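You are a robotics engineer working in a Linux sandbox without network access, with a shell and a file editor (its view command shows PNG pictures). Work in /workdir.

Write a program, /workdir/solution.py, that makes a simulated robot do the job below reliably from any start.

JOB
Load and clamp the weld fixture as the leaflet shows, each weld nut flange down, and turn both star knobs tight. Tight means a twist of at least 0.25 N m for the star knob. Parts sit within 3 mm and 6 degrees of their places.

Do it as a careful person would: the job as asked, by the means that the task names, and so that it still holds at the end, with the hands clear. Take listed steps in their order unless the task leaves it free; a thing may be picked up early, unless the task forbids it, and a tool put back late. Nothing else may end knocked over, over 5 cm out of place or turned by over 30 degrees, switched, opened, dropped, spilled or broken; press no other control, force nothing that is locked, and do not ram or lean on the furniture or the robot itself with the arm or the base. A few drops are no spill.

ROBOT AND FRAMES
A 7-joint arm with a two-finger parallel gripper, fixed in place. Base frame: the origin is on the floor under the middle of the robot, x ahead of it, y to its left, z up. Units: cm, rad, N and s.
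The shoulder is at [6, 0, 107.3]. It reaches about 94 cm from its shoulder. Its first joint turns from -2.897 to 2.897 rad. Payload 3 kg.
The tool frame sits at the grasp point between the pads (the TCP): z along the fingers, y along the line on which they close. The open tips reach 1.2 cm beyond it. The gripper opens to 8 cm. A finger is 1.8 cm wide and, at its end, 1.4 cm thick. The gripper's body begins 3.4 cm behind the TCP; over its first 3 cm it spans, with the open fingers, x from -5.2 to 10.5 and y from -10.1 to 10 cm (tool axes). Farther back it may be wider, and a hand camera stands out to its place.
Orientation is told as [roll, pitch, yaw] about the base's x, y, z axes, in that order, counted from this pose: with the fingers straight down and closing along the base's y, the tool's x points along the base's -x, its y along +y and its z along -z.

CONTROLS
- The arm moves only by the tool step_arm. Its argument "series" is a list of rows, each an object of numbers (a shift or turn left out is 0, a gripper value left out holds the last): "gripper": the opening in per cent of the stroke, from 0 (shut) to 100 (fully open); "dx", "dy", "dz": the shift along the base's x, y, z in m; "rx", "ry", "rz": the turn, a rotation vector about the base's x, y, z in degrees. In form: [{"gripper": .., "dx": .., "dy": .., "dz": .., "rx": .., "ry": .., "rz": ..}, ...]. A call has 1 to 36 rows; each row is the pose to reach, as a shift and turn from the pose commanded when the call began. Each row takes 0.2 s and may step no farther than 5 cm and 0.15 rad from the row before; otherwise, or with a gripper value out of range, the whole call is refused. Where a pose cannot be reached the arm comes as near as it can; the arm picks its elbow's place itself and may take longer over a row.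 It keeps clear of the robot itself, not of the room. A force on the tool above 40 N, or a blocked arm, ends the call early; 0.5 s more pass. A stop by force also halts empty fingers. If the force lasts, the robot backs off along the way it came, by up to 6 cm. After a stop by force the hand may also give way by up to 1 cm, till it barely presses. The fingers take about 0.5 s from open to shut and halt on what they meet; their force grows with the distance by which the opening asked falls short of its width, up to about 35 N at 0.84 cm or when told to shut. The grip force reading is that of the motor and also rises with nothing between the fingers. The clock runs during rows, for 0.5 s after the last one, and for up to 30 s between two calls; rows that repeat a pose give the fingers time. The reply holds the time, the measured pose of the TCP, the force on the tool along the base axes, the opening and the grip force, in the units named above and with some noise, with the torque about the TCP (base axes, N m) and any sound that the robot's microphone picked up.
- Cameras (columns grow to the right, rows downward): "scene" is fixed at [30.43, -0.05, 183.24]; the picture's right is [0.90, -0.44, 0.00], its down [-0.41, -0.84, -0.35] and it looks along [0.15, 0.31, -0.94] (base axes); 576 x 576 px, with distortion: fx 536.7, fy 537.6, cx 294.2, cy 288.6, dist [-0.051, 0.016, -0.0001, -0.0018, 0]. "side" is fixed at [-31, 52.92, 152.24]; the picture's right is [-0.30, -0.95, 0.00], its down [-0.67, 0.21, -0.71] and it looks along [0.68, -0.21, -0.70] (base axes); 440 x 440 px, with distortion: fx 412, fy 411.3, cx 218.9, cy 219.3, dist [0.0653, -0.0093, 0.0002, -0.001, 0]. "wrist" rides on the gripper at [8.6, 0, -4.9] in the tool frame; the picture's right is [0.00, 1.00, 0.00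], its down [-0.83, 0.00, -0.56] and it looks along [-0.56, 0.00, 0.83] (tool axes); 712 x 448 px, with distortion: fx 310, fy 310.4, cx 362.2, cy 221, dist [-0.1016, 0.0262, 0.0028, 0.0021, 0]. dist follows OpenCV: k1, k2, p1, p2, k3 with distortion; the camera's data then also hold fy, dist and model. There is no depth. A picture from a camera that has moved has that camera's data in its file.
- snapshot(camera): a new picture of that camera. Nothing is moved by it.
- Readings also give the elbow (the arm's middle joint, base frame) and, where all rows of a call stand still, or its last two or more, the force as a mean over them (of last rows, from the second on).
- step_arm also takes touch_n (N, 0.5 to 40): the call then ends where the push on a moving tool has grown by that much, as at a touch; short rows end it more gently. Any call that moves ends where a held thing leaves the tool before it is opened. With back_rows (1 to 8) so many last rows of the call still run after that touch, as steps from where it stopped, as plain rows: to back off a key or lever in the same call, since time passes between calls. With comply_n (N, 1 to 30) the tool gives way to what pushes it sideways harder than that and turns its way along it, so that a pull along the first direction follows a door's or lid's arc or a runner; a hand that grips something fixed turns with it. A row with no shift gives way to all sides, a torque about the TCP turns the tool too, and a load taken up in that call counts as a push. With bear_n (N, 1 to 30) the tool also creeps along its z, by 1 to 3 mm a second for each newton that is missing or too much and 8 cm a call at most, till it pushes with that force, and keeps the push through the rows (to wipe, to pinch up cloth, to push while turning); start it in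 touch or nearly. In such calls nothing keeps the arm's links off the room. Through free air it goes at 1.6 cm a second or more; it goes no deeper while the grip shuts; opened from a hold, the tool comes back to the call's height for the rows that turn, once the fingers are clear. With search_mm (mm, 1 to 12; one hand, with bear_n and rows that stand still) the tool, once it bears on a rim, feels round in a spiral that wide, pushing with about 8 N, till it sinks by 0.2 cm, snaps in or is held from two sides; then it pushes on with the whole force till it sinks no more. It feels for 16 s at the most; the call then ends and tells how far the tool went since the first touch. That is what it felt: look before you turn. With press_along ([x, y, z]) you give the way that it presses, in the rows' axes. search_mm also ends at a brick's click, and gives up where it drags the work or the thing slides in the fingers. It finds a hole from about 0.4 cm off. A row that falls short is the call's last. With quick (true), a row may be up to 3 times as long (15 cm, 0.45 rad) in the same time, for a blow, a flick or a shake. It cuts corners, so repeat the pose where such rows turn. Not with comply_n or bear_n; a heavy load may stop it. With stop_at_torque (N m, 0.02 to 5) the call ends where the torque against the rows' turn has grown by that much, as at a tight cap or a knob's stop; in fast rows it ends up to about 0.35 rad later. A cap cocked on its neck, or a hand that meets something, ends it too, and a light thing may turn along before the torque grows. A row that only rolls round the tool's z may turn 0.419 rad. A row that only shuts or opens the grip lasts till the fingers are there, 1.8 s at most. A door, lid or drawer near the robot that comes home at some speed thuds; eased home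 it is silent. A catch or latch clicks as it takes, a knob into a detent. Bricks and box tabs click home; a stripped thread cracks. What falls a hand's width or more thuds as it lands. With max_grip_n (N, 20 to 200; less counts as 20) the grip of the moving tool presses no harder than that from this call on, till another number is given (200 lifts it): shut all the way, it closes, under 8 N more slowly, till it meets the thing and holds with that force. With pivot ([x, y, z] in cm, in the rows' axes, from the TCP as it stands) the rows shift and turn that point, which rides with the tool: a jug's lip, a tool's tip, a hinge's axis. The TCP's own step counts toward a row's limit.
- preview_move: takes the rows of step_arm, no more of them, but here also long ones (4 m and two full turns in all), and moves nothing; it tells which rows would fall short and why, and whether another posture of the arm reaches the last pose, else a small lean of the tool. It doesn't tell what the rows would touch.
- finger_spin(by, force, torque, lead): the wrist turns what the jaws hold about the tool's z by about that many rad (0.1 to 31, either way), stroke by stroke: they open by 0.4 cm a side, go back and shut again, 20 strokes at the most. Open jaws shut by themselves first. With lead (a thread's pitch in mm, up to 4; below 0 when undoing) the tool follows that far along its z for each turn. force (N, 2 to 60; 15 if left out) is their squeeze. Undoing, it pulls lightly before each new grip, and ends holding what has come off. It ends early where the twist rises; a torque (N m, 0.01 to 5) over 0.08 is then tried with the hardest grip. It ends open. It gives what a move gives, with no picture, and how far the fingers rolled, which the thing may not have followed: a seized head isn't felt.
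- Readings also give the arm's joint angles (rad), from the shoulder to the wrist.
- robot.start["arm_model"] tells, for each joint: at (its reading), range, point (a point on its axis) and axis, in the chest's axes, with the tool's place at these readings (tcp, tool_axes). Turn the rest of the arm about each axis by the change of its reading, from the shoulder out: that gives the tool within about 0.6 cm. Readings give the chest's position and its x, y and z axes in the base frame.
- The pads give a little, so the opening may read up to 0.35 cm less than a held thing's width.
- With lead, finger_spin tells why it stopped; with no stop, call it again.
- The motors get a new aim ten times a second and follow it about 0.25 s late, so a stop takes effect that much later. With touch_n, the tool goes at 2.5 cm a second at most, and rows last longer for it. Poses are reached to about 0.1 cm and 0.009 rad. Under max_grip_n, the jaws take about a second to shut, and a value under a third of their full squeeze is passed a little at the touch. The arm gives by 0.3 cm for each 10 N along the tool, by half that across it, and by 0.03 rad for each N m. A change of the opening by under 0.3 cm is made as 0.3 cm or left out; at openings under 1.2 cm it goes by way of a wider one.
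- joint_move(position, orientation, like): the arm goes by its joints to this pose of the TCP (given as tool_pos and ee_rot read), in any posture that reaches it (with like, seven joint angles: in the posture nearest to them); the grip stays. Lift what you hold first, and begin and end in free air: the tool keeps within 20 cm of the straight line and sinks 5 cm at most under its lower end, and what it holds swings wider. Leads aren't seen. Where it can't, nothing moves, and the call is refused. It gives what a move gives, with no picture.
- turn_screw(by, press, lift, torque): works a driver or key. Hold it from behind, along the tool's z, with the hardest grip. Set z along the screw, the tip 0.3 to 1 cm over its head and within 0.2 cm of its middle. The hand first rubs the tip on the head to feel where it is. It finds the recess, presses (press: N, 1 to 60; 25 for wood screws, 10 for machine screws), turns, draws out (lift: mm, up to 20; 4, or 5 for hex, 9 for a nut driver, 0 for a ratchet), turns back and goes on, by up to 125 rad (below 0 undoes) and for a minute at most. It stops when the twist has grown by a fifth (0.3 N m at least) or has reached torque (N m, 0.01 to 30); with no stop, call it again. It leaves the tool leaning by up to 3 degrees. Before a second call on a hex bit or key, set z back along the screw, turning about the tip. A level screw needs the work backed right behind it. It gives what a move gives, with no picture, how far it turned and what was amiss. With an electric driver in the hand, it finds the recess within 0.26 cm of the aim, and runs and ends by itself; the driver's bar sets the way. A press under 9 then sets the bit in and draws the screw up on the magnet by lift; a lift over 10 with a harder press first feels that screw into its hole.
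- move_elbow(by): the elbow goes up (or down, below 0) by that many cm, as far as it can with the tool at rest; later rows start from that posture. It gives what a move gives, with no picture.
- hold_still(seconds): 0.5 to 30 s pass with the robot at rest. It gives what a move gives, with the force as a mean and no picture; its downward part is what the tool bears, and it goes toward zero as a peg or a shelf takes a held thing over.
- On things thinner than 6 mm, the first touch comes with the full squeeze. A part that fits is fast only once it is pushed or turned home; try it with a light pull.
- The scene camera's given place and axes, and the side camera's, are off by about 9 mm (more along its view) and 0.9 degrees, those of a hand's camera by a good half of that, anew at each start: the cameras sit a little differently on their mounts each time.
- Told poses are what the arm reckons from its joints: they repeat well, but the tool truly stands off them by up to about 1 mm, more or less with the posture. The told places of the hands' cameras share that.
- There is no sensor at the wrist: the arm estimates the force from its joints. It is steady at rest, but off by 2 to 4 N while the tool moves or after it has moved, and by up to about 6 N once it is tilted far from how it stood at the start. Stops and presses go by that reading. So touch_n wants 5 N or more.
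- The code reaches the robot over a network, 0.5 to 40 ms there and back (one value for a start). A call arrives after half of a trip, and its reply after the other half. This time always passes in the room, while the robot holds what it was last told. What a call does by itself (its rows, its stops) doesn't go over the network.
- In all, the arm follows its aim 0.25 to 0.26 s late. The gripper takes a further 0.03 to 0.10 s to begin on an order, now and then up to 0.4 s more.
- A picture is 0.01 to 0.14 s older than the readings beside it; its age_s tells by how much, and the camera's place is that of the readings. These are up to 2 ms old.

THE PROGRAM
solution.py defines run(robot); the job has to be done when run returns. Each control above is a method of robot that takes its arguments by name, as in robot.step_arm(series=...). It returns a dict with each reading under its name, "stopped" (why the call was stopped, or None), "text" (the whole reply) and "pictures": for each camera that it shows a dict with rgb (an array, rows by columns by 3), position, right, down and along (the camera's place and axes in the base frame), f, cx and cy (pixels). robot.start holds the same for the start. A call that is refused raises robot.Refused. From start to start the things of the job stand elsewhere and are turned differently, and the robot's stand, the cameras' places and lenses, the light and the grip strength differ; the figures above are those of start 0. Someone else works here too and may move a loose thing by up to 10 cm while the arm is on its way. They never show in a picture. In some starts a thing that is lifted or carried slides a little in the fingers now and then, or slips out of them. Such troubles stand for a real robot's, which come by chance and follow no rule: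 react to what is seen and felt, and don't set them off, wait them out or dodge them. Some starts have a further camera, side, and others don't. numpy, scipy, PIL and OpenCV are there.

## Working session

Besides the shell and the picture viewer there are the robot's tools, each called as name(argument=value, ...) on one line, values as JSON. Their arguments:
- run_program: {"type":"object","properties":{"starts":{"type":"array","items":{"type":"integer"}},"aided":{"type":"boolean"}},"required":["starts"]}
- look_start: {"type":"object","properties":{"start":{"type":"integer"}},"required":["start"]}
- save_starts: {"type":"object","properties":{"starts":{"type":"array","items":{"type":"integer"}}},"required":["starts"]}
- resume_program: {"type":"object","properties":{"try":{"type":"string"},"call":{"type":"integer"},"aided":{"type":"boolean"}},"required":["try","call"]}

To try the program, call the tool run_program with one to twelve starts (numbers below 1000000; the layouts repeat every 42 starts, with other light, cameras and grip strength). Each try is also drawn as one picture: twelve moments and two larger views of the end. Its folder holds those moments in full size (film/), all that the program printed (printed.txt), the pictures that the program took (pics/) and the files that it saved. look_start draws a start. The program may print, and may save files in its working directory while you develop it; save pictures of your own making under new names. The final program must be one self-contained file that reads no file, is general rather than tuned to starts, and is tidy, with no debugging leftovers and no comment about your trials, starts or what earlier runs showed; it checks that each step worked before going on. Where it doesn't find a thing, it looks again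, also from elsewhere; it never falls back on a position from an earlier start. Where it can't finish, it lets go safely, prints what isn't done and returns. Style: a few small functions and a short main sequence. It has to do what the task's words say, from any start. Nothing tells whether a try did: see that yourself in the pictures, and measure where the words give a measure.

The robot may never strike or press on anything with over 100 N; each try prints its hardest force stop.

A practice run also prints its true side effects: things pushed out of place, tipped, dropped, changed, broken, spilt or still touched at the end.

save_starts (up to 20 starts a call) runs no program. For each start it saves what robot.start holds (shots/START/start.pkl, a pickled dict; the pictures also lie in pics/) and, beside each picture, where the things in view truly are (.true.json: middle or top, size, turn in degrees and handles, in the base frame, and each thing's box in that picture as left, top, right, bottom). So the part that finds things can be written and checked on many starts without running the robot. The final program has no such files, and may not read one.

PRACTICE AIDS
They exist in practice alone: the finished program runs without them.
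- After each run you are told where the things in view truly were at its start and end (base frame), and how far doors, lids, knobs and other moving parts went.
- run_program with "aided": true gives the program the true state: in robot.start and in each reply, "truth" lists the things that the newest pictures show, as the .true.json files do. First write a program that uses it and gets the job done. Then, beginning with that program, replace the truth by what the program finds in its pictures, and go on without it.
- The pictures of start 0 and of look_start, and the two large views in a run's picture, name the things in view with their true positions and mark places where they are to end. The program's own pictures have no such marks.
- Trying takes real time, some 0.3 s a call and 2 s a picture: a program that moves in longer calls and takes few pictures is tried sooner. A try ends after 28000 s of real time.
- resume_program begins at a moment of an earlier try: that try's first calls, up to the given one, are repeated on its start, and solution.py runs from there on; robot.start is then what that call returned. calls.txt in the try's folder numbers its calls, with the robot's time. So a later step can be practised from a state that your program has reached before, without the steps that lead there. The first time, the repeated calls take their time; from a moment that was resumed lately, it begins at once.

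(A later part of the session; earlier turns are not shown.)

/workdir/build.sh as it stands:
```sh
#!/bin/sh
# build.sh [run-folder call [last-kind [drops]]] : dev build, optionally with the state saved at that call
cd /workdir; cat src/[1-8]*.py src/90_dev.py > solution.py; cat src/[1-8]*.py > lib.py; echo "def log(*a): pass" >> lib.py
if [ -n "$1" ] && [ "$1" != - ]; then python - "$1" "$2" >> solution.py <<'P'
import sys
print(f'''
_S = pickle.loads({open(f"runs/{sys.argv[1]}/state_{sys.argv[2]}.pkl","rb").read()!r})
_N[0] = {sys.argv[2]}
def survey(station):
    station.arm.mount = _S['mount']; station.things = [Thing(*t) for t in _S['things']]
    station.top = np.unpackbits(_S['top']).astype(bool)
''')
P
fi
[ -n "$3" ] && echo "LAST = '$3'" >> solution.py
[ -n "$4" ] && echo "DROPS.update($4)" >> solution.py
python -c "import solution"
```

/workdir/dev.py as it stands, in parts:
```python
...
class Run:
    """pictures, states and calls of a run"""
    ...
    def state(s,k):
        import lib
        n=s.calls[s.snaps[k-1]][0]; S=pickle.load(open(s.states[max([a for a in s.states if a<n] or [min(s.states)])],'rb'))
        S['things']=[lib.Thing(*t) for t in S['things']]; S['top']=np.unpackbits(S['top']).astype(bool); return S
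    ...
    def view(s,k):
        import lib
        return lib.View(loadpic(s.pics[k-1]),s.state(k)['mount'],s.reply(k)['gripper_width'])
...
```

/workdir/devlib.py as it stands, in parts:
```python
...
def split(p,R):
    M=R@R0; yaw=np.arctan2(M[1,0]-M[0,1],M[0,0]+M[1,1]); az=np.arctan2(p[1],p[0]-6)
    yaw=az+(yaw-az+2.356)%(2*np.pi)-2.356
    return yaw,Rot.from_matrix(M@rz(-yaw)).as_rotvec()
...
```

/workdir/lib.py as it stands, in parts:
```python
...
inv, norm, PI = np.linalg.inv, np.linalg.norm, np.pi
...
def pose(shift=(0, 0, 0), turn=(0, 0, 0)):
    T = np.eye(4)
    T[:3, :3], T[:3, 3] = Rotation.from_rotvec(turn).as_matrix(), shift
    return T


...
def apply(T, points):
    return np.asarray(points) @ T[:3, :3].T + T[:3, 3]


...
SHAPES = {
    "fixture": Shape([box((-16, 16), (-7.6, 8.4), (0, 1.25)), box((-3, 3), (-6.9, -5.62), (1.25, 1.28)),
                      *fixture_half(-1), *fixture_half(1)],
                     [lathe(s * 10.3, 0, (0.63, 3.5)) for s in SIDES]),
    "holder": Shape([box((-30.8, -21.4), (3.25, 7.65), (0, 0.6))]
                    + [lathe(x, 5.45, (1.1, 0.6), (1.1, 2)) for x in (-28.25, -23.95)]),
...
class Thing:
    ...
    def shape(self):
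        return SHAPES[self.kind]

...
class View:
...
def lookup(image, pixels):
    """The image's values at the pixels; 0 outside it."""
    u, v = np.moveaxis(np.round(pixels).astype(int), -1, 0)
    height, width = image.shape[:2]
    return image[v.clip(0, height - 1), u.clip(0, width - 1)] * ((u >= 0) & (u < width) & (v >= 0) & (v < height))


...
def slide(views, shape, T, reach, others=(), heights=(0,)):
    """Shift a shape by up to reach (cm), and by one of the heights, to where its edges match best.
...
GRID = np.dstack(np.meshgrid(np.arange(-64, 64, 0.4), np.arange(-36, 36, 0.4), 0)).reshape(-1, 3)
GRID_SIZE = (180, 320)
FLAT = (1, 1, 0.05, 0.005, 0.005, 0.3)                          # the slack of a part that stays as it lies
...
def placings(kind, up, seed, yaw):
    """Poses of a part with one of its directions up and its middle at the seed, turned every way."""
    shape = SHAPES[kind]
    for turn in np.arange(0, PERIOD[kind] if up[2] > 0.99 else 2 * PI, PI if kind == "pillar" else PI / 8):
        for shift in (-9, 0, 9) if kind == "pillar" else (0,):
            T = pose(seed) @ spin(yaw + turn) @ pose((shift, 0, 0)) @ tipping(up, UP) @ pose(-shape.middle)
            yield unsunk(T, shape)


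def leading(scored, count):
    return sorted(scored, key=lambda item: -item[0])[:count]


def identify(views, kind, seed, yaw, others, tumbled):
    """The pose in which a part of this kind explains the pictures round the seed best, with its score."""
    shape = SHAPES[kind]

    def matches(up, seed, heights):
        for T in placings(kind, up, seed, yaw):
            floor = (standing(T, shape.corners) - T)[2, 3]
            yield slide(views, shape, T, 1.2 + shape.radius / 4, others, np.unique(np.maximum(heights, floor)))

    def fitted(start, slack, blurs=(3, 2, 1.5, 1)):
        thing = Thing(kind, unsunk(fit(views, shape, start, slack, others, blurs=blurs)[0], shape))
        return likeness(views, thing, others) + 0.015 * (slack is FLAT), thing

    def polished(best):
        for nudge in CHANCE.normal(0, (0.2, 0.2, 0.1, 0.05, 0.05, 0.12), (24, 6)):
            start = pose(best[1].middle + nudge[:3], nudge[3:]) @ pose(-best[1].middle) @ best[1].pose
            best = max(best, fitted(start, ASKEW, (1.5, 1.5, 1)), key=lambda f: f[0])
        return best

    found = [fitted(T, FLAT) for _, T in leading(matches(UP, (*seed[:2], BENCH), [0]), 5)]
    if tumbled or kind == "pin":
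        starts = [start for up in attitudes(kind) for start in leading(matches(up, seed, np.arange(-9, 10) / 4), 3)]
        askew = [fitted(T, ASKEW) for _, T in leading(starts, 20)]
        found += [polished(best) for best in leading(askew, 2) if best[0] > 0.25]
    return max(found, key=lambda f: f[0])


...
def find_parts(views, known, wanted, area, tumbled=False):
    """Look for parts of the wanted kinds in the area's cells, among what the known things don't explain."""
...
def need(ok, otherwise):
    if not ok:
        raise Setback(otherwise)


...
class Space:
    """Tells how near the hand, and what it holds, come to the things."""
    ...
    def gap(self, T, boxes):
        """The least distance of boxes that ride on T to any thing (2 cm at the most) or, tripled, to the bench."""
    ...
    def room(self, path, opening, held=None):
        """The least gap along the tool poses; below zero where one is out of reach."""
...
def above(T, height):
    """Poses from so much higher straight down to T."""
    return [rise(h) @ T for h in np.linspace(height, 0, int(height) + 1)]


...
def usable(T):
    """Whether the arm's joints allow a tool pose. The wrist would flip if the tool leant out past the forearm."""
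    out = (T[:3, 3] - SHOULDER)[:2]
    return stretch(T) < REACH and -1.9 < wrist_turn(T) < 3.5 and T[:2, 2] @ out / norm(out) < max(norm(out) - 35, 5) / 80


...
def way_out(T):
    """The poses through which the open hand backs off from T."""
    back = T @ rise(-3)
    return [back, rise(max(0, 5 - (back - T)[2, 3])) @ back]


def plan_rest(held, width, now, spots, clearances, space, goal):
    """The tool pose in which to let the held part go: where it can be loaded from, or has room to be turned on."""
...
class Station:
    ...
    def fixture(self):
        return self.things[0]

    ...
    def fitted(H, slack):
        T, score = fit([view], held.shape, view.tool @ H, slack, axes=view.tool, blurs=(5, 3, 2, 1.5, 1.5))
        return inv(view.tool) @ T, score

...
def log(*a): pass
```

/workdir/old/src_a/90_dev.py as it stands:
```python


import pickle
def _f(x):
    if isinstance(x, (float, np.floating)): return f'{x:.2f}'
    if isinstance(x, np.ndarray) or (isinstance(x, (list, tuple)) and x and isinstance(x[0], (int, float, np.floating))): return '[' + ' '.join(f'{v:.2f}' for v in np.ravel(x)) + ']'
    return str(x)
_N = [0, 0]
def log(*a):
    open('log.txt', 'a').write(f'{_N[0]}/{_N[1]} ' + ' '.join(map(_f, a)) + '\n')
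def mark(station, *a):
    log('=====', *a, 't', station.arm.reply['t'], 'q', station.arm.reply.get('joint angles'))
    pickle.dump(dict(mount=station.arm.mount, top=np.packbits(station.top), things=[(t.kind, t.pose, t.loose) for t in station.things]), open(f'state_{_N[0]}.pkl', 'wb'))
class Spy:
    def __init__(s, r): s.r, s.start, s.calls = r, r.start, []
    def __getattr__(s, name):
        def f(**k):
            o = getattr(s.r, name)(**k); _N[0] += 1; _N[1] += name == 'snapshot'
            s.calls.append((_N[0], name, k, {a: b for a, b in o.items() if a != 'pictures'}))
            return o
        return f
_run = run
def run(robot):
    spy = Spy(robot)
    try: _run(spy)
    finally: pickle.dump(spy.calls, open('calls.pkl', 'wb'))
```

View /workdir/v/a.png

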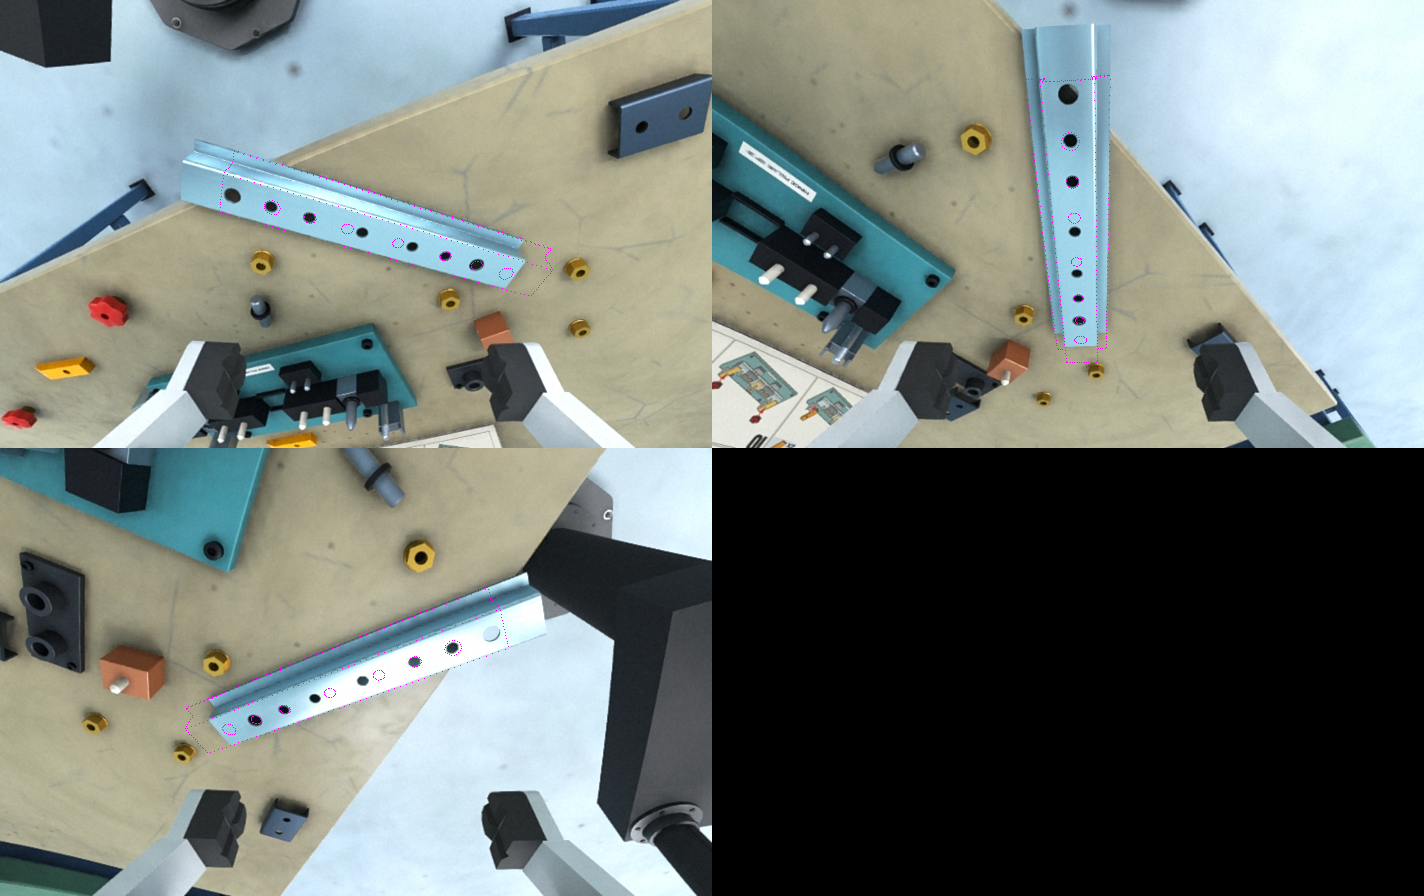

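```bash
cd /workdir && python - <<'E'
import re
def sub(f,a,b):
    s=open(f).read(); assert s.count(a)==1,(f,a,s.count(a)); open(f,'w').write(s.replace(a,b))
f='src/25_find.py'
sub(f,'''    shape = SHAPES[kind]

    def matches(up, seed, heights):''','''    shape = SHAPES[kind]
    reach = 1.2 + shape.radius / 4

    def matches(up, seed, heights):''')
sub(f,"yield slide(views, shape, T, 1.2 + shape.radius / 4, others,","yield slide(views, shape, T, reach, others,")
sub(f,'''    if tumbled or kind == "pin":
        starts''','''    found.append(fitted(slide(views, shape, leading(found, 1)[0][1].pose, reach, others)[1], FLAT))
    if tumbled or kind == "pin":
        starts''')
E
./build.sh; python - <<'E'
import lib
from tfind import *
R=Run('026_start20'); k=4; S=R.state(k); views=[R.view(j) for j in (2,3,4)]
known=[t for t in S['things'] if t.kind!='pillar']; F=known[0].pose
p=np.array([19.3,47.13,75.35]); area=S['top']&(norm((apply(F,GRID)-p)[:,:2],axis=1)<22)
f=find_parts(views,known,['pillar'],area,True); t=f[0]; print(t.middle)
E
grep -h inhand runs/02[2-6]_*/log.txt | wc -l
python - <<'E'
import glob,re,collections,numpy as np
num=lambda s:[float(x) for x in re.findall(r'-?\d+\.\d+',s)]
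D=collections.defaultdict(list)
for f in glob.glob('runs/02[1-6]_*/log.txt'):
    for l in open(f):
        w=l.split()
        if len(w)<2: continue
        if w[1]=='=====': kind=w[2]
        if w[1]=='inhand': v=num(l); D[kind,'in'].append(v[3]); D[kind,'d'].append(v[8]-v[3])
        if w[1]=='check': D[kind,'ch'].append(num(l)[6])
        if w[1]=='refit': D[kind,'re'].append(num(l)[6])
for k in dict.fromkeys(k for k,_ in D):
    print(k,len(D[k,'in']),'in',np.sort(D[k,'in'])[:4],np.median(D[k,'in']),'d',np.sort(D[k,'d'])[-4:].round(2),'ch',np.sort(D[k,'ch'])[:3],'re',np.sort(D[k,'re'])[:5])
E
```

```text
[19.06540253 50.06745223 74.91543591]
142
pin 24 in [0.5  0.53 0.55 0.57] 0.7 d [0.08 0.09 0.09 0.12] ch [0.6  0.61 0.61] re [0.42 0.42 0.44 0.49 0.49]
block 11 in [0.42 0.61 0.62 0.64] 0.69 d [0.06 0.07 0.08 0.33] ch [0.85 0.86 0.89] re [0.56 0.56 0.58 0.62 0.65]
pillar 13 in [0.31 0.35 0.37 0.42] 0.54 d [0.06 0.08 0.08 0.12] ch [0.66 0.7  0.76] re [0.49 0.56 0.69 0.77 0.77]
doubler 18 in [0.23 0.31 0.46 0.59] 0.69 d [0.03 0.04 0.42 0.52] ch [0.58 0.62 0.67] re [0.04 0.6  0.64 0.65 0.66]
nut 36 in [0.33 0.4  0.4  0.61] 0.845 d [0.32 0.46 0.48 0.56] ch [0.72 0.72 0.76] re [0.01 0.06 0.59 0.6  0.63]
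bracket 7 in [0.15 0.18 0.46 0.49] 0.49 d [0.04 0.05 0.32 0.4 ] ch [0.69 0.7  0.71] re [0.01 0.5  0.51 0.57 0.62]
cleat 12 in [0.65 0.67 0.7  0.74] 0.785 d [0.02 0.03 0.05 0.06] ch [0.76 0.78 0.79] re [0.47 0.54 0.6  0.67 0.69]
strap 12 in [0.24 0.27 0.66 0.67] 0.795 d [0.1  0.11 0.53 0.57] ch [0.77 0.83 0.85] re [0.88 0.88 0.89 0.93 0.94]
knob 10 in [0.49 0.63 0.65 0.65] 0.685 d [0.05 0.05 0.06 0.19] ch [0.77 0.77 0.79] re [0.67 0.72 0.76 0.82 0.83]
```

```bash
cd /workdir && cat > ed.py <<'E'
def sub(f,a,b):
    f=[g for g in __import__('glob').glob('src/*.py') if f in g][0]
    s=open(f).read(); assert s.count(a)==1,(f,a,s.count(a)); open(f,'w').write(s.replace(a,b))
E
python - <<'E'
from ed import sub
sub('25','''    shape = SHAPES[kind]
    reach = 1.2 + shape.radius / 4
''','''    shape = SHAPES[kind]
''')
sub('25',"yield slide(views, shape, T, reach, others,","yield slide(views, shape, T, 1.2 + shape.radius / 4, others,")
sub('25','''    found.append(fitted(slide(views, shape, leading(found, 1)[0][1].pose, reach, others)[1], FLAT))
''','')
sub('25','''    return max(found, key=lambda f: f[0])


def thickest''','''    if kind == "pillar":        # it looks much the same when shifted by a hole or two
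        T = leading(found, 1)[0][1].pose
        found += [fitted(slide(views, shape, T @ pose((x / 2, 0, 0)), 0.8, others)[1], FLAT) for x in range(-12, 13, 3)]
    return leading(found, 1)[0]


def thickest''')
# whole part on the bench
sub('35','''def plan_rest(held, width, now, spots, clearances, space, goal):''','''def plan_rest(held, width, now, spots, clearances, space, goal, on_bench):''')
sub('35','''        if usable(T) and space.gap(place @ over, shape.bounds) > 1.5 and space.room(above(T, 5) + way_out(T), width + 0.7) > 0.55:
''','''        if (usable(T) and on_bench(apply(place @ rest, shape.corners)) and space.gap(place @ over, shape.bounds) > 1.5
                and space.room(above(T, 5) + way_out(T), width + 0.7) > 0.55):
''')
sub('40','''    def goals(self, kind):''','''    def on_bench(self, points):
        cells = (apply(inv(self.fixture.pose), points) - GRID[0])[:, :2] / 0.4
        return lookup(self.top.reshape(GRID_SIZE), cells).all()

    def goals(self, kind):''')
sub('40','''Space(station.things), goal)
    need(T is not None''','''Space(station.things), goal,
                  station.on_bench)
    need(T is not None''')
sub('40','''    if slid[1] > score + 0.17 or score < 0.4:
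        H, score = slid
    need(score > 0.4,''','''    if slid[1] > score + 0.17:
        H, score = slid
    need(score > 0.33,''')
E
./build.sh; python - <<'E'
import lib
from tfind import *
R=Run('026_start20'); k=4; S=R.state(k); views=[R.view(j) for j in (2,3,4)]
known=[t for t in S['things'] if t.kind!='pillar']; F=known[0].pose
p=np.array([19.3,47.13,75.35]); area=S['top']&(norm((apply(F,GRID)-p)[:,:2],axis=1)<22)
f=find_parts(views,known,['pillar'],area,True); t=f[0]; print(t.middle)
E
grep inhand runs/02[1-6]_*/log.txt | python -c "
import sys,re
for l in sys.stdin:
    v=[float(x) for x in re.findall(r'-?\d+\.\d+',l)]
    if v[3]<.5: print(l.strip()[5:150])
"
```

```text
[19.29183806 47.05791071 74.90968167]
023_start21/log.txt:225/60 inhand [0.06 0.02 0.04] 0.31 [0.28 0.02 0.03] 0.07 0.73 [-0.00 0.00 1.02]
024_start22/log.txt:190/52 inhand [-0.00 0.02 0.02] 0.49 [-0.06 0.01 0.05] -1.03 0.52 [0.01 0.00 -0.37]
024_start23/log.txt:198/56 inhand [0.00 -0.01 0.03] 0.18 [-0.09 0.01 0.29] -1.78 0.50 [-0.03 0.00 -0.42]
024_start24/log.txt:109/33 inhand [0.00 0.01 -0.01] 0.46 [-0.04 0.01 -0.03] -1.34 0.50 [0.02 0.00 1.02]
024_start24/log.txt:195/56 inhand [0.01 -0.03 0.03] 0.15 [-0.07 -0.01 0.36] -0.95 0.55 [-0.03 0.00 -0.42]
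024_start25/log.txt:116/38 inhand [0.07 -0.00 0.08] 0.42 [0.11 0.01 0.11] -1.10 0.75 [0.00 0.00 0.68]
024_start25/log.txt:159/51 inhand [-0.01 -0.00 -0.01] 0.23 [-0.13 -0.01 -0.10] -0.18 0.75 [0.04 0.00 1.10]
024_start25/log.txt:182/57 inhand [0.00 -0.01 0.01] 0.40 [0.02 -0.01 0.34] -0.12 0.88 [-0.03 0.00 1.03]
024_start25/log.txt:219/67 inhand [-0.00 -0.02 0.00] 0.40 [0.03 -0.01 0.31] -0.33 0.86 [-0.03 0.00 0.94]
024_start28/log.txt:287/80 inhand [-0.00 0.02 0.00] 0.27 [0.01 0.01 0.29] -0.22 0.80 [-0.08 -0.00 0.87]
024_start28/log.txt:298/83 inhand [0.04 -0.01 0.11] 0.24 [-0.00 0.00 0.25] -0.63 0.81 [-0.08 -0.00 0.89]
024_start28/log.txt:459/105 inhand [0.06 0.00 0.08] 0.49 [0.01 -0.00 0.11] -1.22 0.68 [0.01 0.00 0.97]
024_start29/log.txt:73/23 inhand [0.06 0.05 0.06] 0.35 [0.11 0.05 0.07] 0.08 0.47 [-0.04 0.00 0.79]
024_start29/log.txt:200/56 inhand [0.04 0.04 0.06] 0.46 [0.04 0.03 0.07] -0.71 0.51 [0.00 0.00 -0.38]
025_start21/log.txt:353/28 inhand [-0.01 0.01 -0.01] 0.33 [0.03 0.02 0.32] -0.35 0.89 [-0.00 0.00 1.02]
026_start20/log.txt:127/16 inhand [0.00 -0.02 -0.01] 0.42 [0.00 -0.02 -0.01] 0.02 0.42 [0.03 0.00 0.82]
026_start20/log.txt:131/17 inhand [0.01 -0.01 0.07] 0.31 [-0.05 -0.01 -0.00] -1.44 0.39 [0.04 -0.02 0.81]
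026_start20/log.txt:151/22 inhand [0.01 0.01 -0.08] 0.37 [0.07 -0.00 -0.12] 0.35 0.41 [0.05 0.00 0.82]
```

```bash
cd /workdir && python - <<'E'
from ed import sub
sub('40','''    if slid[1] > score + 0.17:
        H, score = slid
    need(score > 0.33,''','''    if slid[1] > score + min(0.17, 0.3 * score):
        H, score = slid
    need(score > 0.25,''')
E
./build.sh
```

```text
(no output)
```

run_program(starts=[22,23,27,31,32,34,35,37], aided=true)

```text
start 22: the program ran to its end; ended at 914 s after 415 calls; force stops 0; side effects: none; picture: runs/027_start22/film.png
truly, at the start (base frame, cm): backing block middle [22.2, 69.3, 76.0], turned 23.0 degrees; hinge pillar middle [31.0, 30.9, 74.9], turned -51.0 degrees; door stay bracket middle [51.8, 22.9, 75.9], turned 87.0 degrees; pilot pin middle [42.4, 69.2, 76.5], turned 38.0 degrees; hinge doubler middle [10.9, 49.8, 74.7], turned 135.0 degrees; angle cleat middle [62.6, -4.4, 75.2], turned 128.0 degrees; clamp strap middle [50.5, 10.5, 74.6], turned 11.0 degrees; pilot pin middle [14.0, 60.9, 76.5], turned -79.0 degrees; hinge doubler middle [-3.9, 57.1, 74.7], turned -39.0 degrees; angle cleat middle [62.4, 8.3, 75.2], turned -131.0 degrees; clamp strap middle [18.4, 31.0, 74.6], turned -129.0 degrees; weld nut middle [17.3, 64.9, 74.5], turned -8.0 degrees; weld nut middle [4.2, 53.4, 74.5], turned 113.0 degrees; weld nut middle [17.4, 82.8, 74.5], turned -9.0 degrees; weld nut middle [43.9, 63.3, 74.5], turned 10.0 degrees; star knob middle [61.0, 22.1, 75.0], turned 142.0 degrees
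truly, at the end (base frame, cm): backing block middle [40.0, 39.9, 77.4], turned -45.0 degrees; hinge pillar middle [39.9, 39.9, 77.2], turned -45.0 degrees; door stay bracket middle [40.0, 39.8, 79.0], turned -46.0 degrees; pilot pin middle [47.2, 32.6, 78.3], turned 11.0 degrees; hinge doubler middle [35.8, 44.0, 77.8], turned 135.0 degrees; angle cleat middle [41.3, 33.0, 77.7], turned -45.0 degrees; clamp strap middle [51.1, 32.9, 78.8], turned -43.0 degrees; pilot pin middle [32.7, 47.2, 78.3], turned -77.0 degrees; hinge doubler middle [44.0, 35.8, 77.8], turned -45.0 degrees; angle cleat middle [33.1, 41.3, 77.7], turned -45.0 degrees; clamp strap middle [33.0, 51.0, 78.8], turned -45.0 degrees; weld nut middle [34.8, 45.1, 78.9], turned -45.0 degrees; weld nut middle [36.9, 43.0, 78.9], turned 74.0 degrees; weld nut middle [45.1, 34.7, 78.9], turned -46.0 degrees; weld nut middle [42.9, 36.9, 78.9], turned -45.0 degrees; star knob middle [33.9, 52.0, 80.4], turned -113.0 degrees
The fixture is loaded and both knobs are tight.

start 23: the program ran to its end; ended at 1234 s after 545 calls; force stops 1, the hardest at 48 N; side effects: none; picture: runs/027_start23/film.png
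truly, at the start (base frame, cm): backing block middle [48.8, 53.4, 76.0], turned 37.0 degrees; hinge pillar middle [50.2, 13.0, 74.9], turned -31.0 degrees; door stay bracket middle [88.6, 9.7, 75.9], turned 91.0 degrees; pilot pin middle [27.5, 49.5, 76.5], turned -167.0 degrees; hinge doubler middle [30.9, 28.0, 74.7], turned -32.0 degrees; angle cleat middle [71.0, 17.9, 75.2], turned 19.0 degrees; clamp strap middle [85.1, -5.3, 74.6], turned -37.0 degrees; pilot pin middle [52.2, 49.0, 76.5], turned 1.0 degrees; hinge doubler middle [32.7, 44.4, 74.7], turned 46.0 degrees; angle cleat middle [70.3, -7.0, 75.2], turned 129.0 degrees; clamp strap middle [80.9, 17.3, 74.6], turned -60.0 degrees; weld nut middle [35.2, 59.7, 74.5], turned -6.0 degrees; weld nut middle [22.6, 41.7, 74.5], turned -54.0 degrees; weld nut middle [24.8, 64.5, 74.5], turned -141.0 degrees; weld nut middle [38.1, 36.5, 74.5], turned 7.0 degrees; star knob middle [67.2, -1.0, 75.0], turned 133.0 degrees
truly, at the end (base frame, cm): backing block middle [54.1, 32.8, 77.4], turned -45.0 degrees; hinge pillar middle [54.0, 32.8, 77.2], turned -45.0 degrees; door stay bracket middle [54.1, 32.7, 79.0], turned -45.0 degrees; pilot pin middle [61.4, 25.6, 78.3], turned 156.0 degrees; hinge doubler middle [58.2, 28.7, 77.8], turned -45.0 degrees; angle cleat middle [47.3, 34.2, 77.7], turned -46.0 degrees; clamp strap middle [65.3, 26.0, 78.8], turned -45.0 degrees; pilot pin middle [46.8, 40.1, 78.3], turned -74.0 degrees; hinge doubler middle [49.9, 37.0, 77.8], turned -45.0 degrees; angle cleat middle [55.4, 26.0, 77.7], turned -45.0 degrees; clamp strap middle [47.2, 44.1, 78.8], turned -45.0 degrees; weld nut middle [59.3, 27.7, 78.9], turned 15.0 degrees; weld nut middle [48.9, 38.0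, 78.9], turned -105.0 degrees; weld nut middle [51.0, 35.9, 78.9], turned -164.0 degrees; weld nut middle [57.1, 29.8, 78.9], turned -45.0 degrees; star knob middle [48.0, 44.9, 80.4], turned -123.0 degrees
block: the arm was stopped on its way
nut: the nut is not where it was
strap: the strap didn't come up
strap: the arm was stopped on its way
The fixture is loaded and both knobs are tight.

start 27: the program ran to its end; ended at 974 s after 448 calls; force stops 0; side effects: none; picture: runs/027_start27/film.png
truly, at the start (base frame, cm): backing block middle [15.0, 56.2, 76.0], turned 89.0 degrees; hinge pillar middle [35.7, 21.6, 74.9], turned -43.0 degrees; door stay bracket middle [69.1, 35.0, 75.9], turned 91.0 degrees; pilot pin middle [28.0, 39.3, 76.5], turned 152.0 degrees; hinge doubler middle [19.0, 32.8, 74.7], turned 84.0 degrees; angle cleat middle [52.2, 9.9, 75.2], turned 113.0 degrees; clamp strap middle [78.1, 24.4, 74.6], turned -30.0 degrees; pilot pin middle [25.0, 43.8, 76.5], turned 66.0 degrees; hinge doubler middle [22.8, 74.5, 74.7], turned 109.0 degrees; angle cleat middle [62.4, -3.1, 75.2], turned 65.0 degrees; clamp strap middle [70.6, 8.5, 74.6], turned -103.0 degrees; weld nut middle [20.2, 63.9, 74.5], turned -175.0 degrees; weld nut middle [35.6, 30.9, 74.5], turned -15.0 degrees; weld nut middle [6.6, 55.4, 74.5], turned -62.0 degrees; weld nut middle [17.3, 45.8, 74.5], turned -15.0 degrees; star knob middle [64.0, -10.9, 75.0], turned -74.0 degrees
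truly, at the end (base frame, cm): backing block middle [47.0, 32.9, 77.4], turned -45.0 degrees; hinge pillar middle [47.0, 32.9, 77.2], turned -45.0 degrees; door stay bracket middle [47.1, 32.8, 79.0], turned -45.0 degrees; pilot pin middle [39.7, 40.2, 78.3], turned 165.0 degrees; hinge doubler middle [42.9, 37.0, 77.8], turned 135.0 degrees; angle cleat middle [40.1, 34.2, 77.7], turned -45.0 degrees; clamp strap middle [40.1, 44.1, 78.8], turned -45.0 degrees; pilot pin middle [54.3, 25.6, 78.3], turned 24.0 degrees; hinge doubler middle [51.0, 28.8, 77.8], turned 135.0 degrees; angle cleat middle [48.3, 26.0, 77.7], turned -46.0 degrees; clamp strap middle [58.2, 25.9, 78.8], turned -45.0 degrees; weld nut middle [50.0, 29.8, 78.9], turned 135.0 degrees; weld nut middle [41.8, 38.1, 78.9], turned 74.0 degrees; weld nut middle [52.2, 27.8, 78.9], turned -105.0 degrees; weld nut middle [44.0, 35.9, 78.9], turned -45.0 degrees; star knob middle [40.9, 44.9, 80.4], turned -49.0 degrees
knob: the knob didn't come up
knob: the knob is not where it was
The fixture is loaded and both knobs are tight.

start 31: the program ran to its end; ended at 866 s after 404 calls; force stops 0; side effects: none; picture: runs/027_start31/film.png
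truly, at the start (base frame, cm): backing block middle [41.8, 29.6, 76.0], turned 98.0 degrees; hinge pillar middle [35.3, 1.1, 74.9], turned 85.0 degrees; door stay bracket middle [40.6, -28.5, 75.9], turned -158.0 degrees; pilot pin middle [55.0, 22.6, 76.5], turned 137.0 degrees; hinge doubler middle [44.1, 23.2, 74.7], turned 8.0 degrees; angle cleat middle [62.5, -40.4, 75.2], turned 56.0 degrees; clamp strap middle [52.3, -31.5, 74.6], turned -114.0 degrees; pilot pin middle [60.9, 5.9, 76.5], turned 173.0 degrees; hinge doubler middle [32.1, 34.2, 74.7], turned -19.0 degrees; angle cleat middle [70.1, -26.9, 75.2], turned 176.0 degrees; clamp strap middle [56.6, -14.2, 74.6], turned -116.0 degrees; weld nut middle [41.4, 45.7, 74.5], turned 153.0 degrees; weld nut middle [60.2, 44.1, 74.5], turned 17.0 degrees; weld nut middle [35.2, 25.4, 74.5], turned -29.0 degrees; weld nut middle [41.7, 37.9, 74.5], turned -158.0 degrees; star knob middle [59.0, -22.2, 75.0], turned 32.0 degrees
truly, at the end (base frame, cm): backing block middle [51.5, 5.0, 77.4], turned 90.0 degrees; hinge pillar middle [51.5, 5.0, 77.2], turned 90.0 degrees; door stay bracket middle [51.6, 5.1, 79.0], turned -90.0 degrees; pilot pin middle [51.5, 15.3, 78.3], turned 133.0 degrees; hinge doubler middle [51.5, -0.8, 77.8], turned -90.0 degrees; angle cleat middle [47.6, -0.8, 77.7], turned -90.0 degrees; clamp strap middle [54.6, -7.8, 78.8], turned -90.0 degrees; pilot pin middle [51.5, -5.3, 78.3], turned 170.0 degrees; hinge doubler middle [51.5, 10.8, 77.8], turned -90.0 degrees; angle cleat middle [47.6, 10.9, 77.7], turned -91.0 degrees; clamp strap middle [54.5, 17.8, 78.8], turned -91.0 degrees; weld nut middle [51.5, -2.3, 78.9], turned 90.0 degrees; weld nut middle [51.5, 0.7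, 78.9], turned -31.0 degrees; weld nut middle [51.5, 12.3, 78.9], turned -90.0 degrees; weld nut middle [51.5, 9.3, 78.9], turned 150.0 degrees; star knob middle [55.7, 17.8, 80.4], turned 141.0 degrees
The fixture is loaded and both knobs are tight.

start 32: the program ran to its end; ended at 995 s after 451 calls; force stops 0; side effects: none; picture: runs/027_start32/film.png
truly, at the start (base frame, cm): backing block middle [17.3, 59.4, 76.0], turned 57.0 degrees; hinge pillar middle [38.5, 26.3, 74.9], turned -46.0 degrees; door stay bracket middle [62.8, 1.4, 75.9], turned -164.0 degrees; pilot pin middle [63.1, 39.9, 76.5], turned -43.0 degrees; hinge doubler middle [23.1, 53.3, 74.7], turned 39.0 degrees; angle cleat middle [64.6, 25.0, 75.2], turned -125.0 degrees; clamp strap middle [50.7, 5.0, 74.6], turned 27.0 degrees; pilot pin middle [50.3, 55.8, 76.5], turned -154.0 degrees; hinge doubler middle [7.7, 55.3, 74.7], turned -126.0 degrees; angle cleat middle [87.1, 29.7, 75.2], turned 161.0 degrees; clamp strap middle [81.8, 5.8, 74.6], turned 115.0 degrees; weld nut middle [33.3, 52.1, 74.5], turned -86.0 degrees; weld nut middle [20.9, 43.2, 74.5], turned -81.0 degrees; weld nut middle [26.9, 70.8, 74.5], turned -157.0 degrees; weld nut middle [10.8, 64.9, 74.5], turned -27.0 degrees; star knob middle [60.5, 14.5, 75.0], turned -145.0 degrees
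truly, at the end (base frame, cm): backing block middle [50.6, 36.3, 77.4], turned -45.0 degrees; hinge pillar middle [50.6, 36.3, 77.2], turned -45.0 degrees; door stay bracket middle [50.6, 36.3, 79.0], turned -45.0 degrees; pilot pin middle [57.8, 29.1, 78.3], turned -127.0 degrees; hinge doubler middle [46.4, 40.4, 77.8], turned -45.0 degrees; angle cleat middle [43.7, 37.8, 77.7], turned -45.0 degrees; clamp strap middle [43.7, 47.6, 78.8], turned -45.0 degrees; pilot pin middle [43.3, 43.7, 78.3], turned -97.0 degrees; hinge doubler middle [54.6, 32.3, 77.8], turned 135.0 degrees; angle cleat middle [51.9, 29.5, 77.7], turned -45.0 degrees; clamp strap middle [61.8, 29.5, 78.8], turned -45.0 degrees; weld nut middle [45.4, 41.5, 78.9], turned -111.0 degrees; weld nut middle [47.5, 39.4, 78.9], turned -105.0 degrees; weld nut middle [53.6, 33.4, 78.9], turned -165.0 degrees; weld nut middle [55.7, 31.3, 78.9], turned -105.0 degrees; star knob middle [62.6, 30.3, 80.4], turned -142.0 degrees
nut: the nut doesn't sit in its place
cleat: the way down to the cleat is blocked
cleat: the grip missed the cleat
The fixture is loaded and both knobs are tight.

start 34: the program ran to its end; ended at 922 s after 428 calls; force stops 1, the hardest at 54 N; side effects: none; picture: runs/027_start34/film.png
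truly, at the start (base frame, cm): backing block middle [13.5, 66.2, 76.0], turned 2.0 degrees; hinge pillar middle [27.0, 37.3, 74.9], turned 132.0 degrees; door stay bracket middle [58.8, 8.2, 75.9], turned -42.0 degrees; pilot pin middle [37.0, 70.9, 76.5], turned 150.0 degrees; hinge doubler middle [9.8, 41.3, 74.7], turned -119.0 degrees; angle cleat middle [61.8, 16.3, 75.2], turned -74.0 degrees; clamp strap middle [72.9, 20.3, 74.6], turned 171.0 degrees; pilot pin middle [36.4, 77.9, 76.5], turned 128.0 degrees; hinge doubler middle [9.5, 58.4, 74.7], turned -78.0 degrees; angle cleat middle [53.6, 18.4, 75.2], turned -30.0 degrees; clamp strap middle [31.2, 21.5, 74.6], turned -149.0 degrees; weld nut middle [4.8, 47.5, 74.5], turned 100.0 degrees; weld nut middle [20.6, 65.7, 74.5], turned -154.0 degrees; weld nut middle [23.6, 70.5, 74.5], turned 42.0 degrees; weld nut middle [20.2, 31.6, 74.5], turned -169.0 degrees; star knob middle [48.5, 14.6, 75.0], turned 68.0 degrees
truly, at the end (base frame, cm): backing block middle [39.9, 39.9, 77.4], turned -45.0 degrees; hinge pillar middle [39.9, 40.0, 77.2], turned 135.0 degrees; door stay bracket middle [40.0, 39.9, 79.0], turned -45.0 degrees; pilot pin middle [32.6, 47.2, 78.3], turned 151.0 degrees; hinge doubler middle [35.8, 44.1, 77.8], turned 136.0 degrees; angle cleat middle [41.3, 33.1, 77.7], turned -45.0 degrees; clamp strap middle [51.1, 33.0, 78.8], turned -45.0 degrees; pilot pin middle [47.2, 32.7, 78.3], turned 50.0 degrees; hinge doubler middle [44.0, 35.9, 77.8], turned -45.0 degrees; angle cleat middle [33.0, 41.3, 77.7], turned -45.0 degrees; clamp strap middle [32.9, 51.1, 78.8], turned -45.0 degrees; weld nut middle [43.0, 36.9, 78.9], turned 75.0 degrees; weld nut middle [45.1, 34.8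, 78.9], turned -165.0 degrees; weld nut middle [36.8, 43.0, 78.9], turned 14.0 degrees; weld nut middle [34.7, 45.1, 78.9], turned -165.0 degrees; star knob middle [33.9, 52.0, 80.4], turned 3.0 degrees
pillar: the grip missed the pillar
pillar: the arm was stopped on its way
nut: the nut is not where it was
The fixture is loaded and both knobs are tight.

start 35: the program ran to its end; ended at 1025 s after 457 calls; force stops 0; side effects: none; picture: runs/027_start35/film.png
truly, at the start (base frame, cm): backing block middle [31.5, 64.9, 76.0], turned -96.0 degrees; hinge pillar middle [42.3, 35.0, 74.9], turned -47.0 degrees; door stay bracket middle [61.1, 11.4, 75.9], turned -154.0 degrees; pilot pin middle [44.4, 43.5, 76.5], turned -3.0 degrees; hinge doubler middle [20.2, 55.1, 74.7], turned 178.0 degrees; angle cleat middle [61.9, 28.0, 75.2], turned 170.0 degrees; clamp strap middle [73.9, 16.9, 74.6], turned 133.0 degrees; pilot pin middle [22.9, 63.0, 76.5], turned 165.0 degrees; hinge doubler middle [7.4, 65.9, 74.7], turned 27.0 degrees; angle cleat middle [87.1, 24.0, 75.2], turned -60.0 degrees; clamp strap middle [75.0, 5.4, 74.6], turned 115.0 degrees; weld nut middle [16.3, 68.2, 74.5], turned -46.0 degrees; weld nut middle [50.6, 65.8, 74.5], turned 108.0 degrees; weld nut middle [20.2, 82.7, 74.5], turned -178.0 degrees; weld nut middle [35.3, 68.7, 74.5], turned -126.0 degrees; star knob middle [68.4, 32.8, 75.0], turned -98.0 degrees
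truly, at the end (base frame, cm): backing block middle [54.1, 47.1, 77.4], turned -45.0 degrees; hinge pillar middle [54.1, 47.1, 77.2], turned -45.0 degrees; door stay bracket middle [54.1, 47.1, 79.0], turned -45.0 degrees; pilot pin middle [46.8, 54.3, 78.3], turned 40.0 degrees; hinge doubler middle [50.0, 51.2, 77.8], turned 135.0 degrees; angle cleat middle [47.2, 48.3, 77.7], turned -45.0 degrees; clamp strap middle [47.1, 58.2, 78.8], turned -45.0 degrees; pilot pin middle [61.4, 39.8, 78.3], turned 137.0 degrees; hinge doubler middle [58.2, 43.0, 77.8], turned -45.0 degrees; angle cleat middle [55.4, 40.1, 77.7], turned -45.0 degrees; clamp strap middle [65.3, 40.1, 78.8], turned -44.0 degrees; weld nut middle [48.9, 52.2, 78.9], turned -105.0 degrees; weld nut middle [51.1, 50.1, 78.9], turned 75.0 degrees; weld nut middle [59.2, 41.9, 78.9], turned 135.0 degrees; weld nut middle [57.2, 44.0, 78.9], turned -165.0 degrees; star knob middle [48.0, 59.0, 80.4], turned -120.0 degrees
pillar: the way down to the pillar is blocked
The fixture is loaded and both knobs are tight.

start 37: the program ran to its end; ended at 1036 s after 467 calls; force stops 0; side effects: none; picture: runs/027_start37/film.png
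truly, at the start (base frame, cm): backing block middle [32.1, 83.2, 76.0], turned 127.0 degrees; hinge pillar middle [25.5, 32.4, 74.9], turned 134.0 degrees; door stay bracket middle [81.4, 25.5, 75.9], turned -54.0 degrees; pilot pin middle [43.1, 75.6, 76.5], turned 46.0 degrees; hinge doubler middle [32.7, 36.9, 74.7], turned 117.0 degrees; angle cleat middle [50.9, 54.0, 75.2], turned -140.0 degrees; clamp strap middle [57.3, 12.2, 74.6], turned 152.0 degrees; pilot pin middle [40.3, 34.2, 76.5], turned 69.0 degrees; hinge doubler middle [26.1, 57.0, 74.7], turned 14.0 degrees; angle cleat middle [77.0, 36.5, 75.2], turned 62.0 degrees; clamp strap middle [62.9, 18.5, 74.6], turned -133.0 degrees; weld nut middle [17.5, 71.6, 74.5], turned 123.0 degrees; weld nut middle [-1.0, 55.8, 74.5], turned -52.0 degrees; weld nut middle [41.9, 59.5, 74.5], turned -95.0 degrees; weld nut middle [48.4, 59.7, 74.5], turned 92.0 degrees; star knob middle [71.4, 17.9, 75.0], turned -125.0 degrees
truly, at the end (base frame, cm): backing block middle [47.0, 39.9, 77.4], turned 135.0 degrees; hinge pillar middle [47.0, 40.0, 77.2], turned 135.0 degrees; door stay bracket middle [47.1, 39.8, 79.0], turned -45.0 degrees; pilot pin middle [54.3, 32.7, 78.3], turned 170.0 degrees; hinge doubler middle [42.9, 44.0, 77.8], turned 136.0 degrees; angle cleat middle [40.1, 41.4, 77.7], turned -45.0 degrees; clamp strap middle [58.2, 33.0, 78.8], turned -45.0 degrees; pilot pin middle [39.7, 47.2, 78.3], turned 109.0 degrees; hinge doubler middle [51.2, 35.9, 77.8], turned -45.0 degrees; angle cleat middle [48.3, 33.1, 77.7], turned -45.0 degrees; clamp strap middle [40.1, 51.2, 78.8], turned -45.0 degrees; weld nut middle [41.8, 45.1, 78.9], turned 77.0 degrees; weld nut middle [44.0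, 42.9, 78.9], turned -101.0 degrees; weld nut middle [52.2, 34.8, 78.9], turned -105.0 degrees; weld nut middle [50.1, 37.0, 78.9], turned 75.0 degrees; star knob middle [59.0, 33.9, 80.4], turned -143.0 degrees
The fixture is loaded and both knobs are tight.
```

```bash
cd /workdir && python rep.py 027 | cut -c1-700; grep -h -A1 -B4 "SETBACK the arm was stopped\|SETBACK the way down\|SETBACK the grip missed\|didn't come up" runs/027_start{23,32,34,35,27}/log.txt | cut -c1-230
```

```text
## runs/027_start22 414/71 The fixture is loaded and both knobs are tight.

 149/43 nut: [49]inhand 0.34 slid [-0.06, 0.01, 0.33, -0.69, 0.77];
 177/50 bracket: [52]inhand 0.46 slid [-0.08, 0.01, 0.08, -0.98, 0.52];
 189/53 cleat: [54]refit 0.0 s0.44;
 212/59 strap: [61]inhand 0.64 slid [-0.23, 0.02, 0.15, -0.51, 0.84];
 225/62 strap: [64]inhand 0.43 slid [-0.15, -0.0, 0.35, -0.12, 0.8];
 237/65 knob: [67]inhand 0.07 slid [-0.0, 0.01, 0.36, -0.67, 0.72];
## runs/027_start23 543/104 The fixture is loaded and both knobs are tight.

 54/18 block: [19]! the arm was stopped on its way @-8,5,11; [22]saw block 0.76 @-9,4,2.9 t89 m0; [22]fetch up0.0 c2.3; [23]grip 1.62/3.94; [24]untwist [2.86 0.61 -2.20 2.52 0.58 1.12 0.52] [36.48 27.30 103.13]; [24]untwisted [0.71 -0.19 0.01 2.27 0.04 1.08 0.95] [41.75 31.99 107.27]; [26]saw block 0.72 @-9,6,2.8 t90 m0; [26]fetch up0.0 c0.8; [30]saw block 0.66 @-42,-11,1.5 t89 m0; [30]fetch up0.0 c0.3;
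 160/44 doubler: [46]inhand 0.35 slid [-0.45, -0.01, 0.34, -1.38, 0.47];
 224/60 nut: [60]untwist [0.70 -0.20 -0.16 2.29 -0.04 1.05 -1.80] [47.42 24.23 107.27]; [60]untwisted [0.56 -0.20 -0.02 2.29 -0.00 1.05 -1.82] [47.43 24.20 107.28]; [61]refit 0.1 s0.12; [61]! the nut is not where it was @-33,6,7;
 249/67 bracket: [73]inhand 0.46 slid [-0.04, -0.01, 0.04, -1.22, 0.53];
 316/84 strap: [85]! the strap didn't come up @30,8,6;
 341/91 strap: [92]! the arm was stopped on its way @40,-3,10;
## runs/027_start27 447/83 The fixture is loaded and both knobs are tight.

 213/61 knob: [62]! the knob didn't come up @22,-20,7; [65]saw knob 0.85 @17,-16,1.0 t179 m0 WRONG e26.52 t0;
 318/68 knob: [68]fetch up-1.0 c0.9; [72]saw knob 0.73 @32,-13,1.8 t90 m0 WRONG e47.90 t0; [72]fetch up0.0 c0.4; [76]saw knob 0.88 @31,-18,1.0 t0 m0 WRONG e49.23 t0; [77]refit 0.5 s0.0; [77]! the knob is not where it was @31,-19,7; [80]saw knob 0.92 @41,-16,1.0 t0 m0 WRONG e57.03 t0;
## runs/027_start31 403/67 The fixture is loaded and both knobs are tight.

 65/21 pillar: [23]inhand 0.49 slid [-0.01, 0.02, 0.01, -0.49, 0.57];
## runs/027_start32 450/84 The fixture is loaded and both knobs are tight.

 99/30 nut: [35]! the nut doesn't sit in its place @-7,-0,17; [38]saw nut 0.79 @-7,-1,5.0 t1 m0;
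 197/57 cleat: [57]fetch up1.0 c2.4; [58]! the way down to the cleat is blocked @30,22,7; [61]fetch up1.0 c2.2; [62]grip 0.0/3.6; [62]! the grip missed the cleat @30,23,3;
## runs/027_start34 427/79 The fixture is loaded and both knobs are tight.

 64/21 pillar: [22]grip 0.0/3.56; [22]! the grip missed the pillar @-7,-12,3; [26]grip 3.91/3.56; [26]! the arm was stopped on its way @-14,-8,7;
 114/35 doubler: [37]inhand 0.41 slid [0.22, 0.01, 0.06, 0.45, 0.65];
 137/41 nut: [42]refit 0.7 s0.01; [42]! the nut is not where it was @-33,10,6;
## runs/027_start35 456/83 The fixture is loaded and both knobs are tight.

 64/21 pillar: [22]! the way down to the pillar is blocked @0,-17,3;
 107/34 nut: [36]inhand 0.2 slid [-0.07, 0.02, 0.26, 0.22, 0.89];
## runs/027_start37 466/83 The fixture is loaded and both knobs are tight.

 42/15 pin: [17]inhand 0.53 slid [-0.08, 0.07, 0.17, -2.73, 0.75];
 131/37 nut: [39]inhand 0.26 slid [0.02, 0.03, 0.29, -0.41, 0.9];
 198/54 bracket: [56]inhand 0.29 slid [-0.36, -0.01, 0.29, -1.91, 0.55];
 239/64 cleat: [70]inhand 0.29 slid [0.37, 0.0, 0.06, 13.32, 0.8];
 290/77 knob: [79]inhand 0.07 slid [0.06, 0.03, 0.38, -0.41, 0.63];
 378/80 knob: [82]inhand 0.24 slid [0.06, 0.03, 0.06, -1.48, 0.59];
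54/18 check [0.00 -0.02 0.01] [0.17 0.12 -21.12] 0.63
54/18 ===== block t 118.70 q [0.24 0.52 0.19 1.99 -0.17 0.65 -1.80]
56/19 refit [-0.07 0.02 0.02] [-0.01 -0.14 -0.14] 0.61 lean 0.00
58/19 grip 2.98 2.96 38.70
60/19 SETBACK the arm was stopped on its way 129.60 [-7.89 4.56 10.90] 0.00 stopped in row 8: the held thing left the tool; the commanded pose is now the measured one
68/22 seed copper [-9.20 4.20 1.80] block 0.76 [50.76 41.68 76.87] 89.08
--
316/84 check [0.01 -0.02 0.00] [0.01 -0.01 -0.51] 0.83
316/84 ===== strap t 710.10 q [-0.00 0.46 0.46 2.20 -0.38 0.56 -3.19]
318/85 refit [0.06 0.05 0.00] [-0.11 0.00 0.00] 0.93 lean 0.00
320/85 grip 1.95 2 39.20
321/85 SETBACK the strap didn't come up 717.50 [30.00 7.92 6.49] 0.00 stopped in row 2: the held thing left the tool; the commanded pose is now the measured one
330/88 seed brass [28.72 8.32 0.60] strap 0.88 [79.89 18.29 74.62] 0.09
--
341/91 check [-0.02 -0.03 0.05] [-0.33 -0.06 0.23] 0.89
341/91 ===== strap t 769.50 q [0.84 0.48 -0.02 2.02 0.01 0.63 0.02]
343/92 refit [-0.05 0.03 0.01] [-0.14 0.01 0.07] 0.93 lean 0.00
345/92 grip 1.95 2 38.90
347/92 SETBACK the arm was stopped on its way 780.20 [40.43 -3.19 9.73] 0.00 stopped in row 4: the held thing left the tool; the commanded pose is now the measured one
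355/95 seed brass [45.95 -3.68 0.60] strap 0.86 [83.75 -2.42 74.58] 0.06
--
197/57 check [0.01 0.02 0.03] [0.54 0.30 -0.10] 0.85
197/57 ===== cleat t 418.40 q [0.35 0.40 0.41 2.29 -0.32 0.52 -2.92]
197/57 fetch cleat [30.60 21.14 0.01] 1.00 2.41 [0.74 -0.23 -0.64] 0.70
200/58 refit [-0.02 0.07 -0.00] [-0.10 -0.12 1.86] 0.91 lean 0.88
201/58 SETBACK the way down to the cleat is blocked 427.20 [29.87 22.24 6.83] 5.48 None
211/61 seed steel [30.42 21.64 0.60] cleat 0.83 [87.08 29.71 75.21] 0.01
211/61 review [87.12 29.68 75.21] missing []
211/61 fetch cleat [30.55 21.14 0.02] 1.00 2.21 [-0.49 -0.22 -0.84] 0.70
213/62 refit [0.03 0.02 -0.04] [-0.01 0.05 0.04] 0.78 lean 0.57
215/62 grip 0.00 3.60 26.00
215/62 SETBACK the grip missed the cleat 463.90 [29.75 22.78 3.06] 0.00 None
222/65 seed steel [31.17 20.09 0.60] cleat 0.74 [87.00 28.41 75.15] 0.10
--
64/21 ===== pillar t 142.90 q [0.51 0.38 0.34 2.30 -0.26 0.50 -1.30]
64/21 fetch pillar [-7.22 -11.03 0.06] 1.00 1.17 [0.26 -0.09 -0.96] 0.70
66/22 refit [-0.03 -0.02 0.01] [-0.34 -0.06 0.24] 0.88 lean 0.28
68/22 grip 0.00 3.56 29.40
68/22 SETBACK the grip missed the pillar 153.60 [-7.44 -11.71 3.31] 0.00 stopped in row 1: the force on the tool passed its limit at 54 N (the readings are from after the stop); the commanded pose is now the measured one
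75/25 seed steel [-8.23 -11.11 0.60] pillar 0.86 [27.32 37.30 74.95] 0.23
75/25 review [27.00 37.21 74.99] missing []
75/25 fetch pillar [-7.05 -10.74 0.01] 1.00 1.12 [0.10 -0.09 -0.99] 0.70
77/26 refit [0.06 0.03 0.03] [0.22 0.02 -0.03] 0.90 lean 0.14
79/26 grip 3.91 3.56 36.60
81/26 SETBACK the arm was stopped on its way 195.70 [-14.23 -8.21 7.32] 0.00 stopped in row 4: the held thing left the tool; the commanded pose is now the measured one
89/29 seed steel [-10.68 -12.93 0.60] pillar 0.88 [23.47 38.10 74.94] 0.25
--
61/20 insert [0.02 0.00 0.00] 3.00 stopped in row 31: the force on the tool changed by as much as was ask
64/21 check [0.04 0.03 0.04] [0.16 0.52 -0.27] 0.91
64/21 ===== pillar t 142.80 q [0.64 0.69 0.15 1.71 -0.14 0.74 -1.50]
66/22 refit [0.14 -0.25 -0.03] [0.59 -0.12 0.00] 0.81 lean 0.03
67/22 SETBACK the way down to the pillar is blocked 147.70 [0.46 -16.86 3.13] 4.77 stopped in row 11: the force on the tool changed by as much as was asked; the commanded pose now lies on the row's line, as far along as the tool g
74/25 seed steel [6.59 -18.39 0.60] pillar 0.90 [47.36 27.74 74.94] 0.66
--
213/61 check [-0.05 -0.06 0.01] [-0.28 0.16 -0.28] 0.96
213/61 ===== knob t 433.90 q [0.69 0.45 -0.23 2.10 0.19 0.60 -0.45]
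215/62 refit [0.02 0.02 0.00] [0.01 0.00 -0.11] 0.87 lean 0.00
217/62 grip 3.30 3.40 32.50
218/62 SETBACK the knob didn't come up 441.50 [22.42 -19.77 6.97] 0.00 stopped in row 2: the held thing left the tool; the commanded pose is now the measured one
229/65 seed red [16.66 -16.31 0.60] knob 0.85 [47.22 9.64 75.01] 179.23
```

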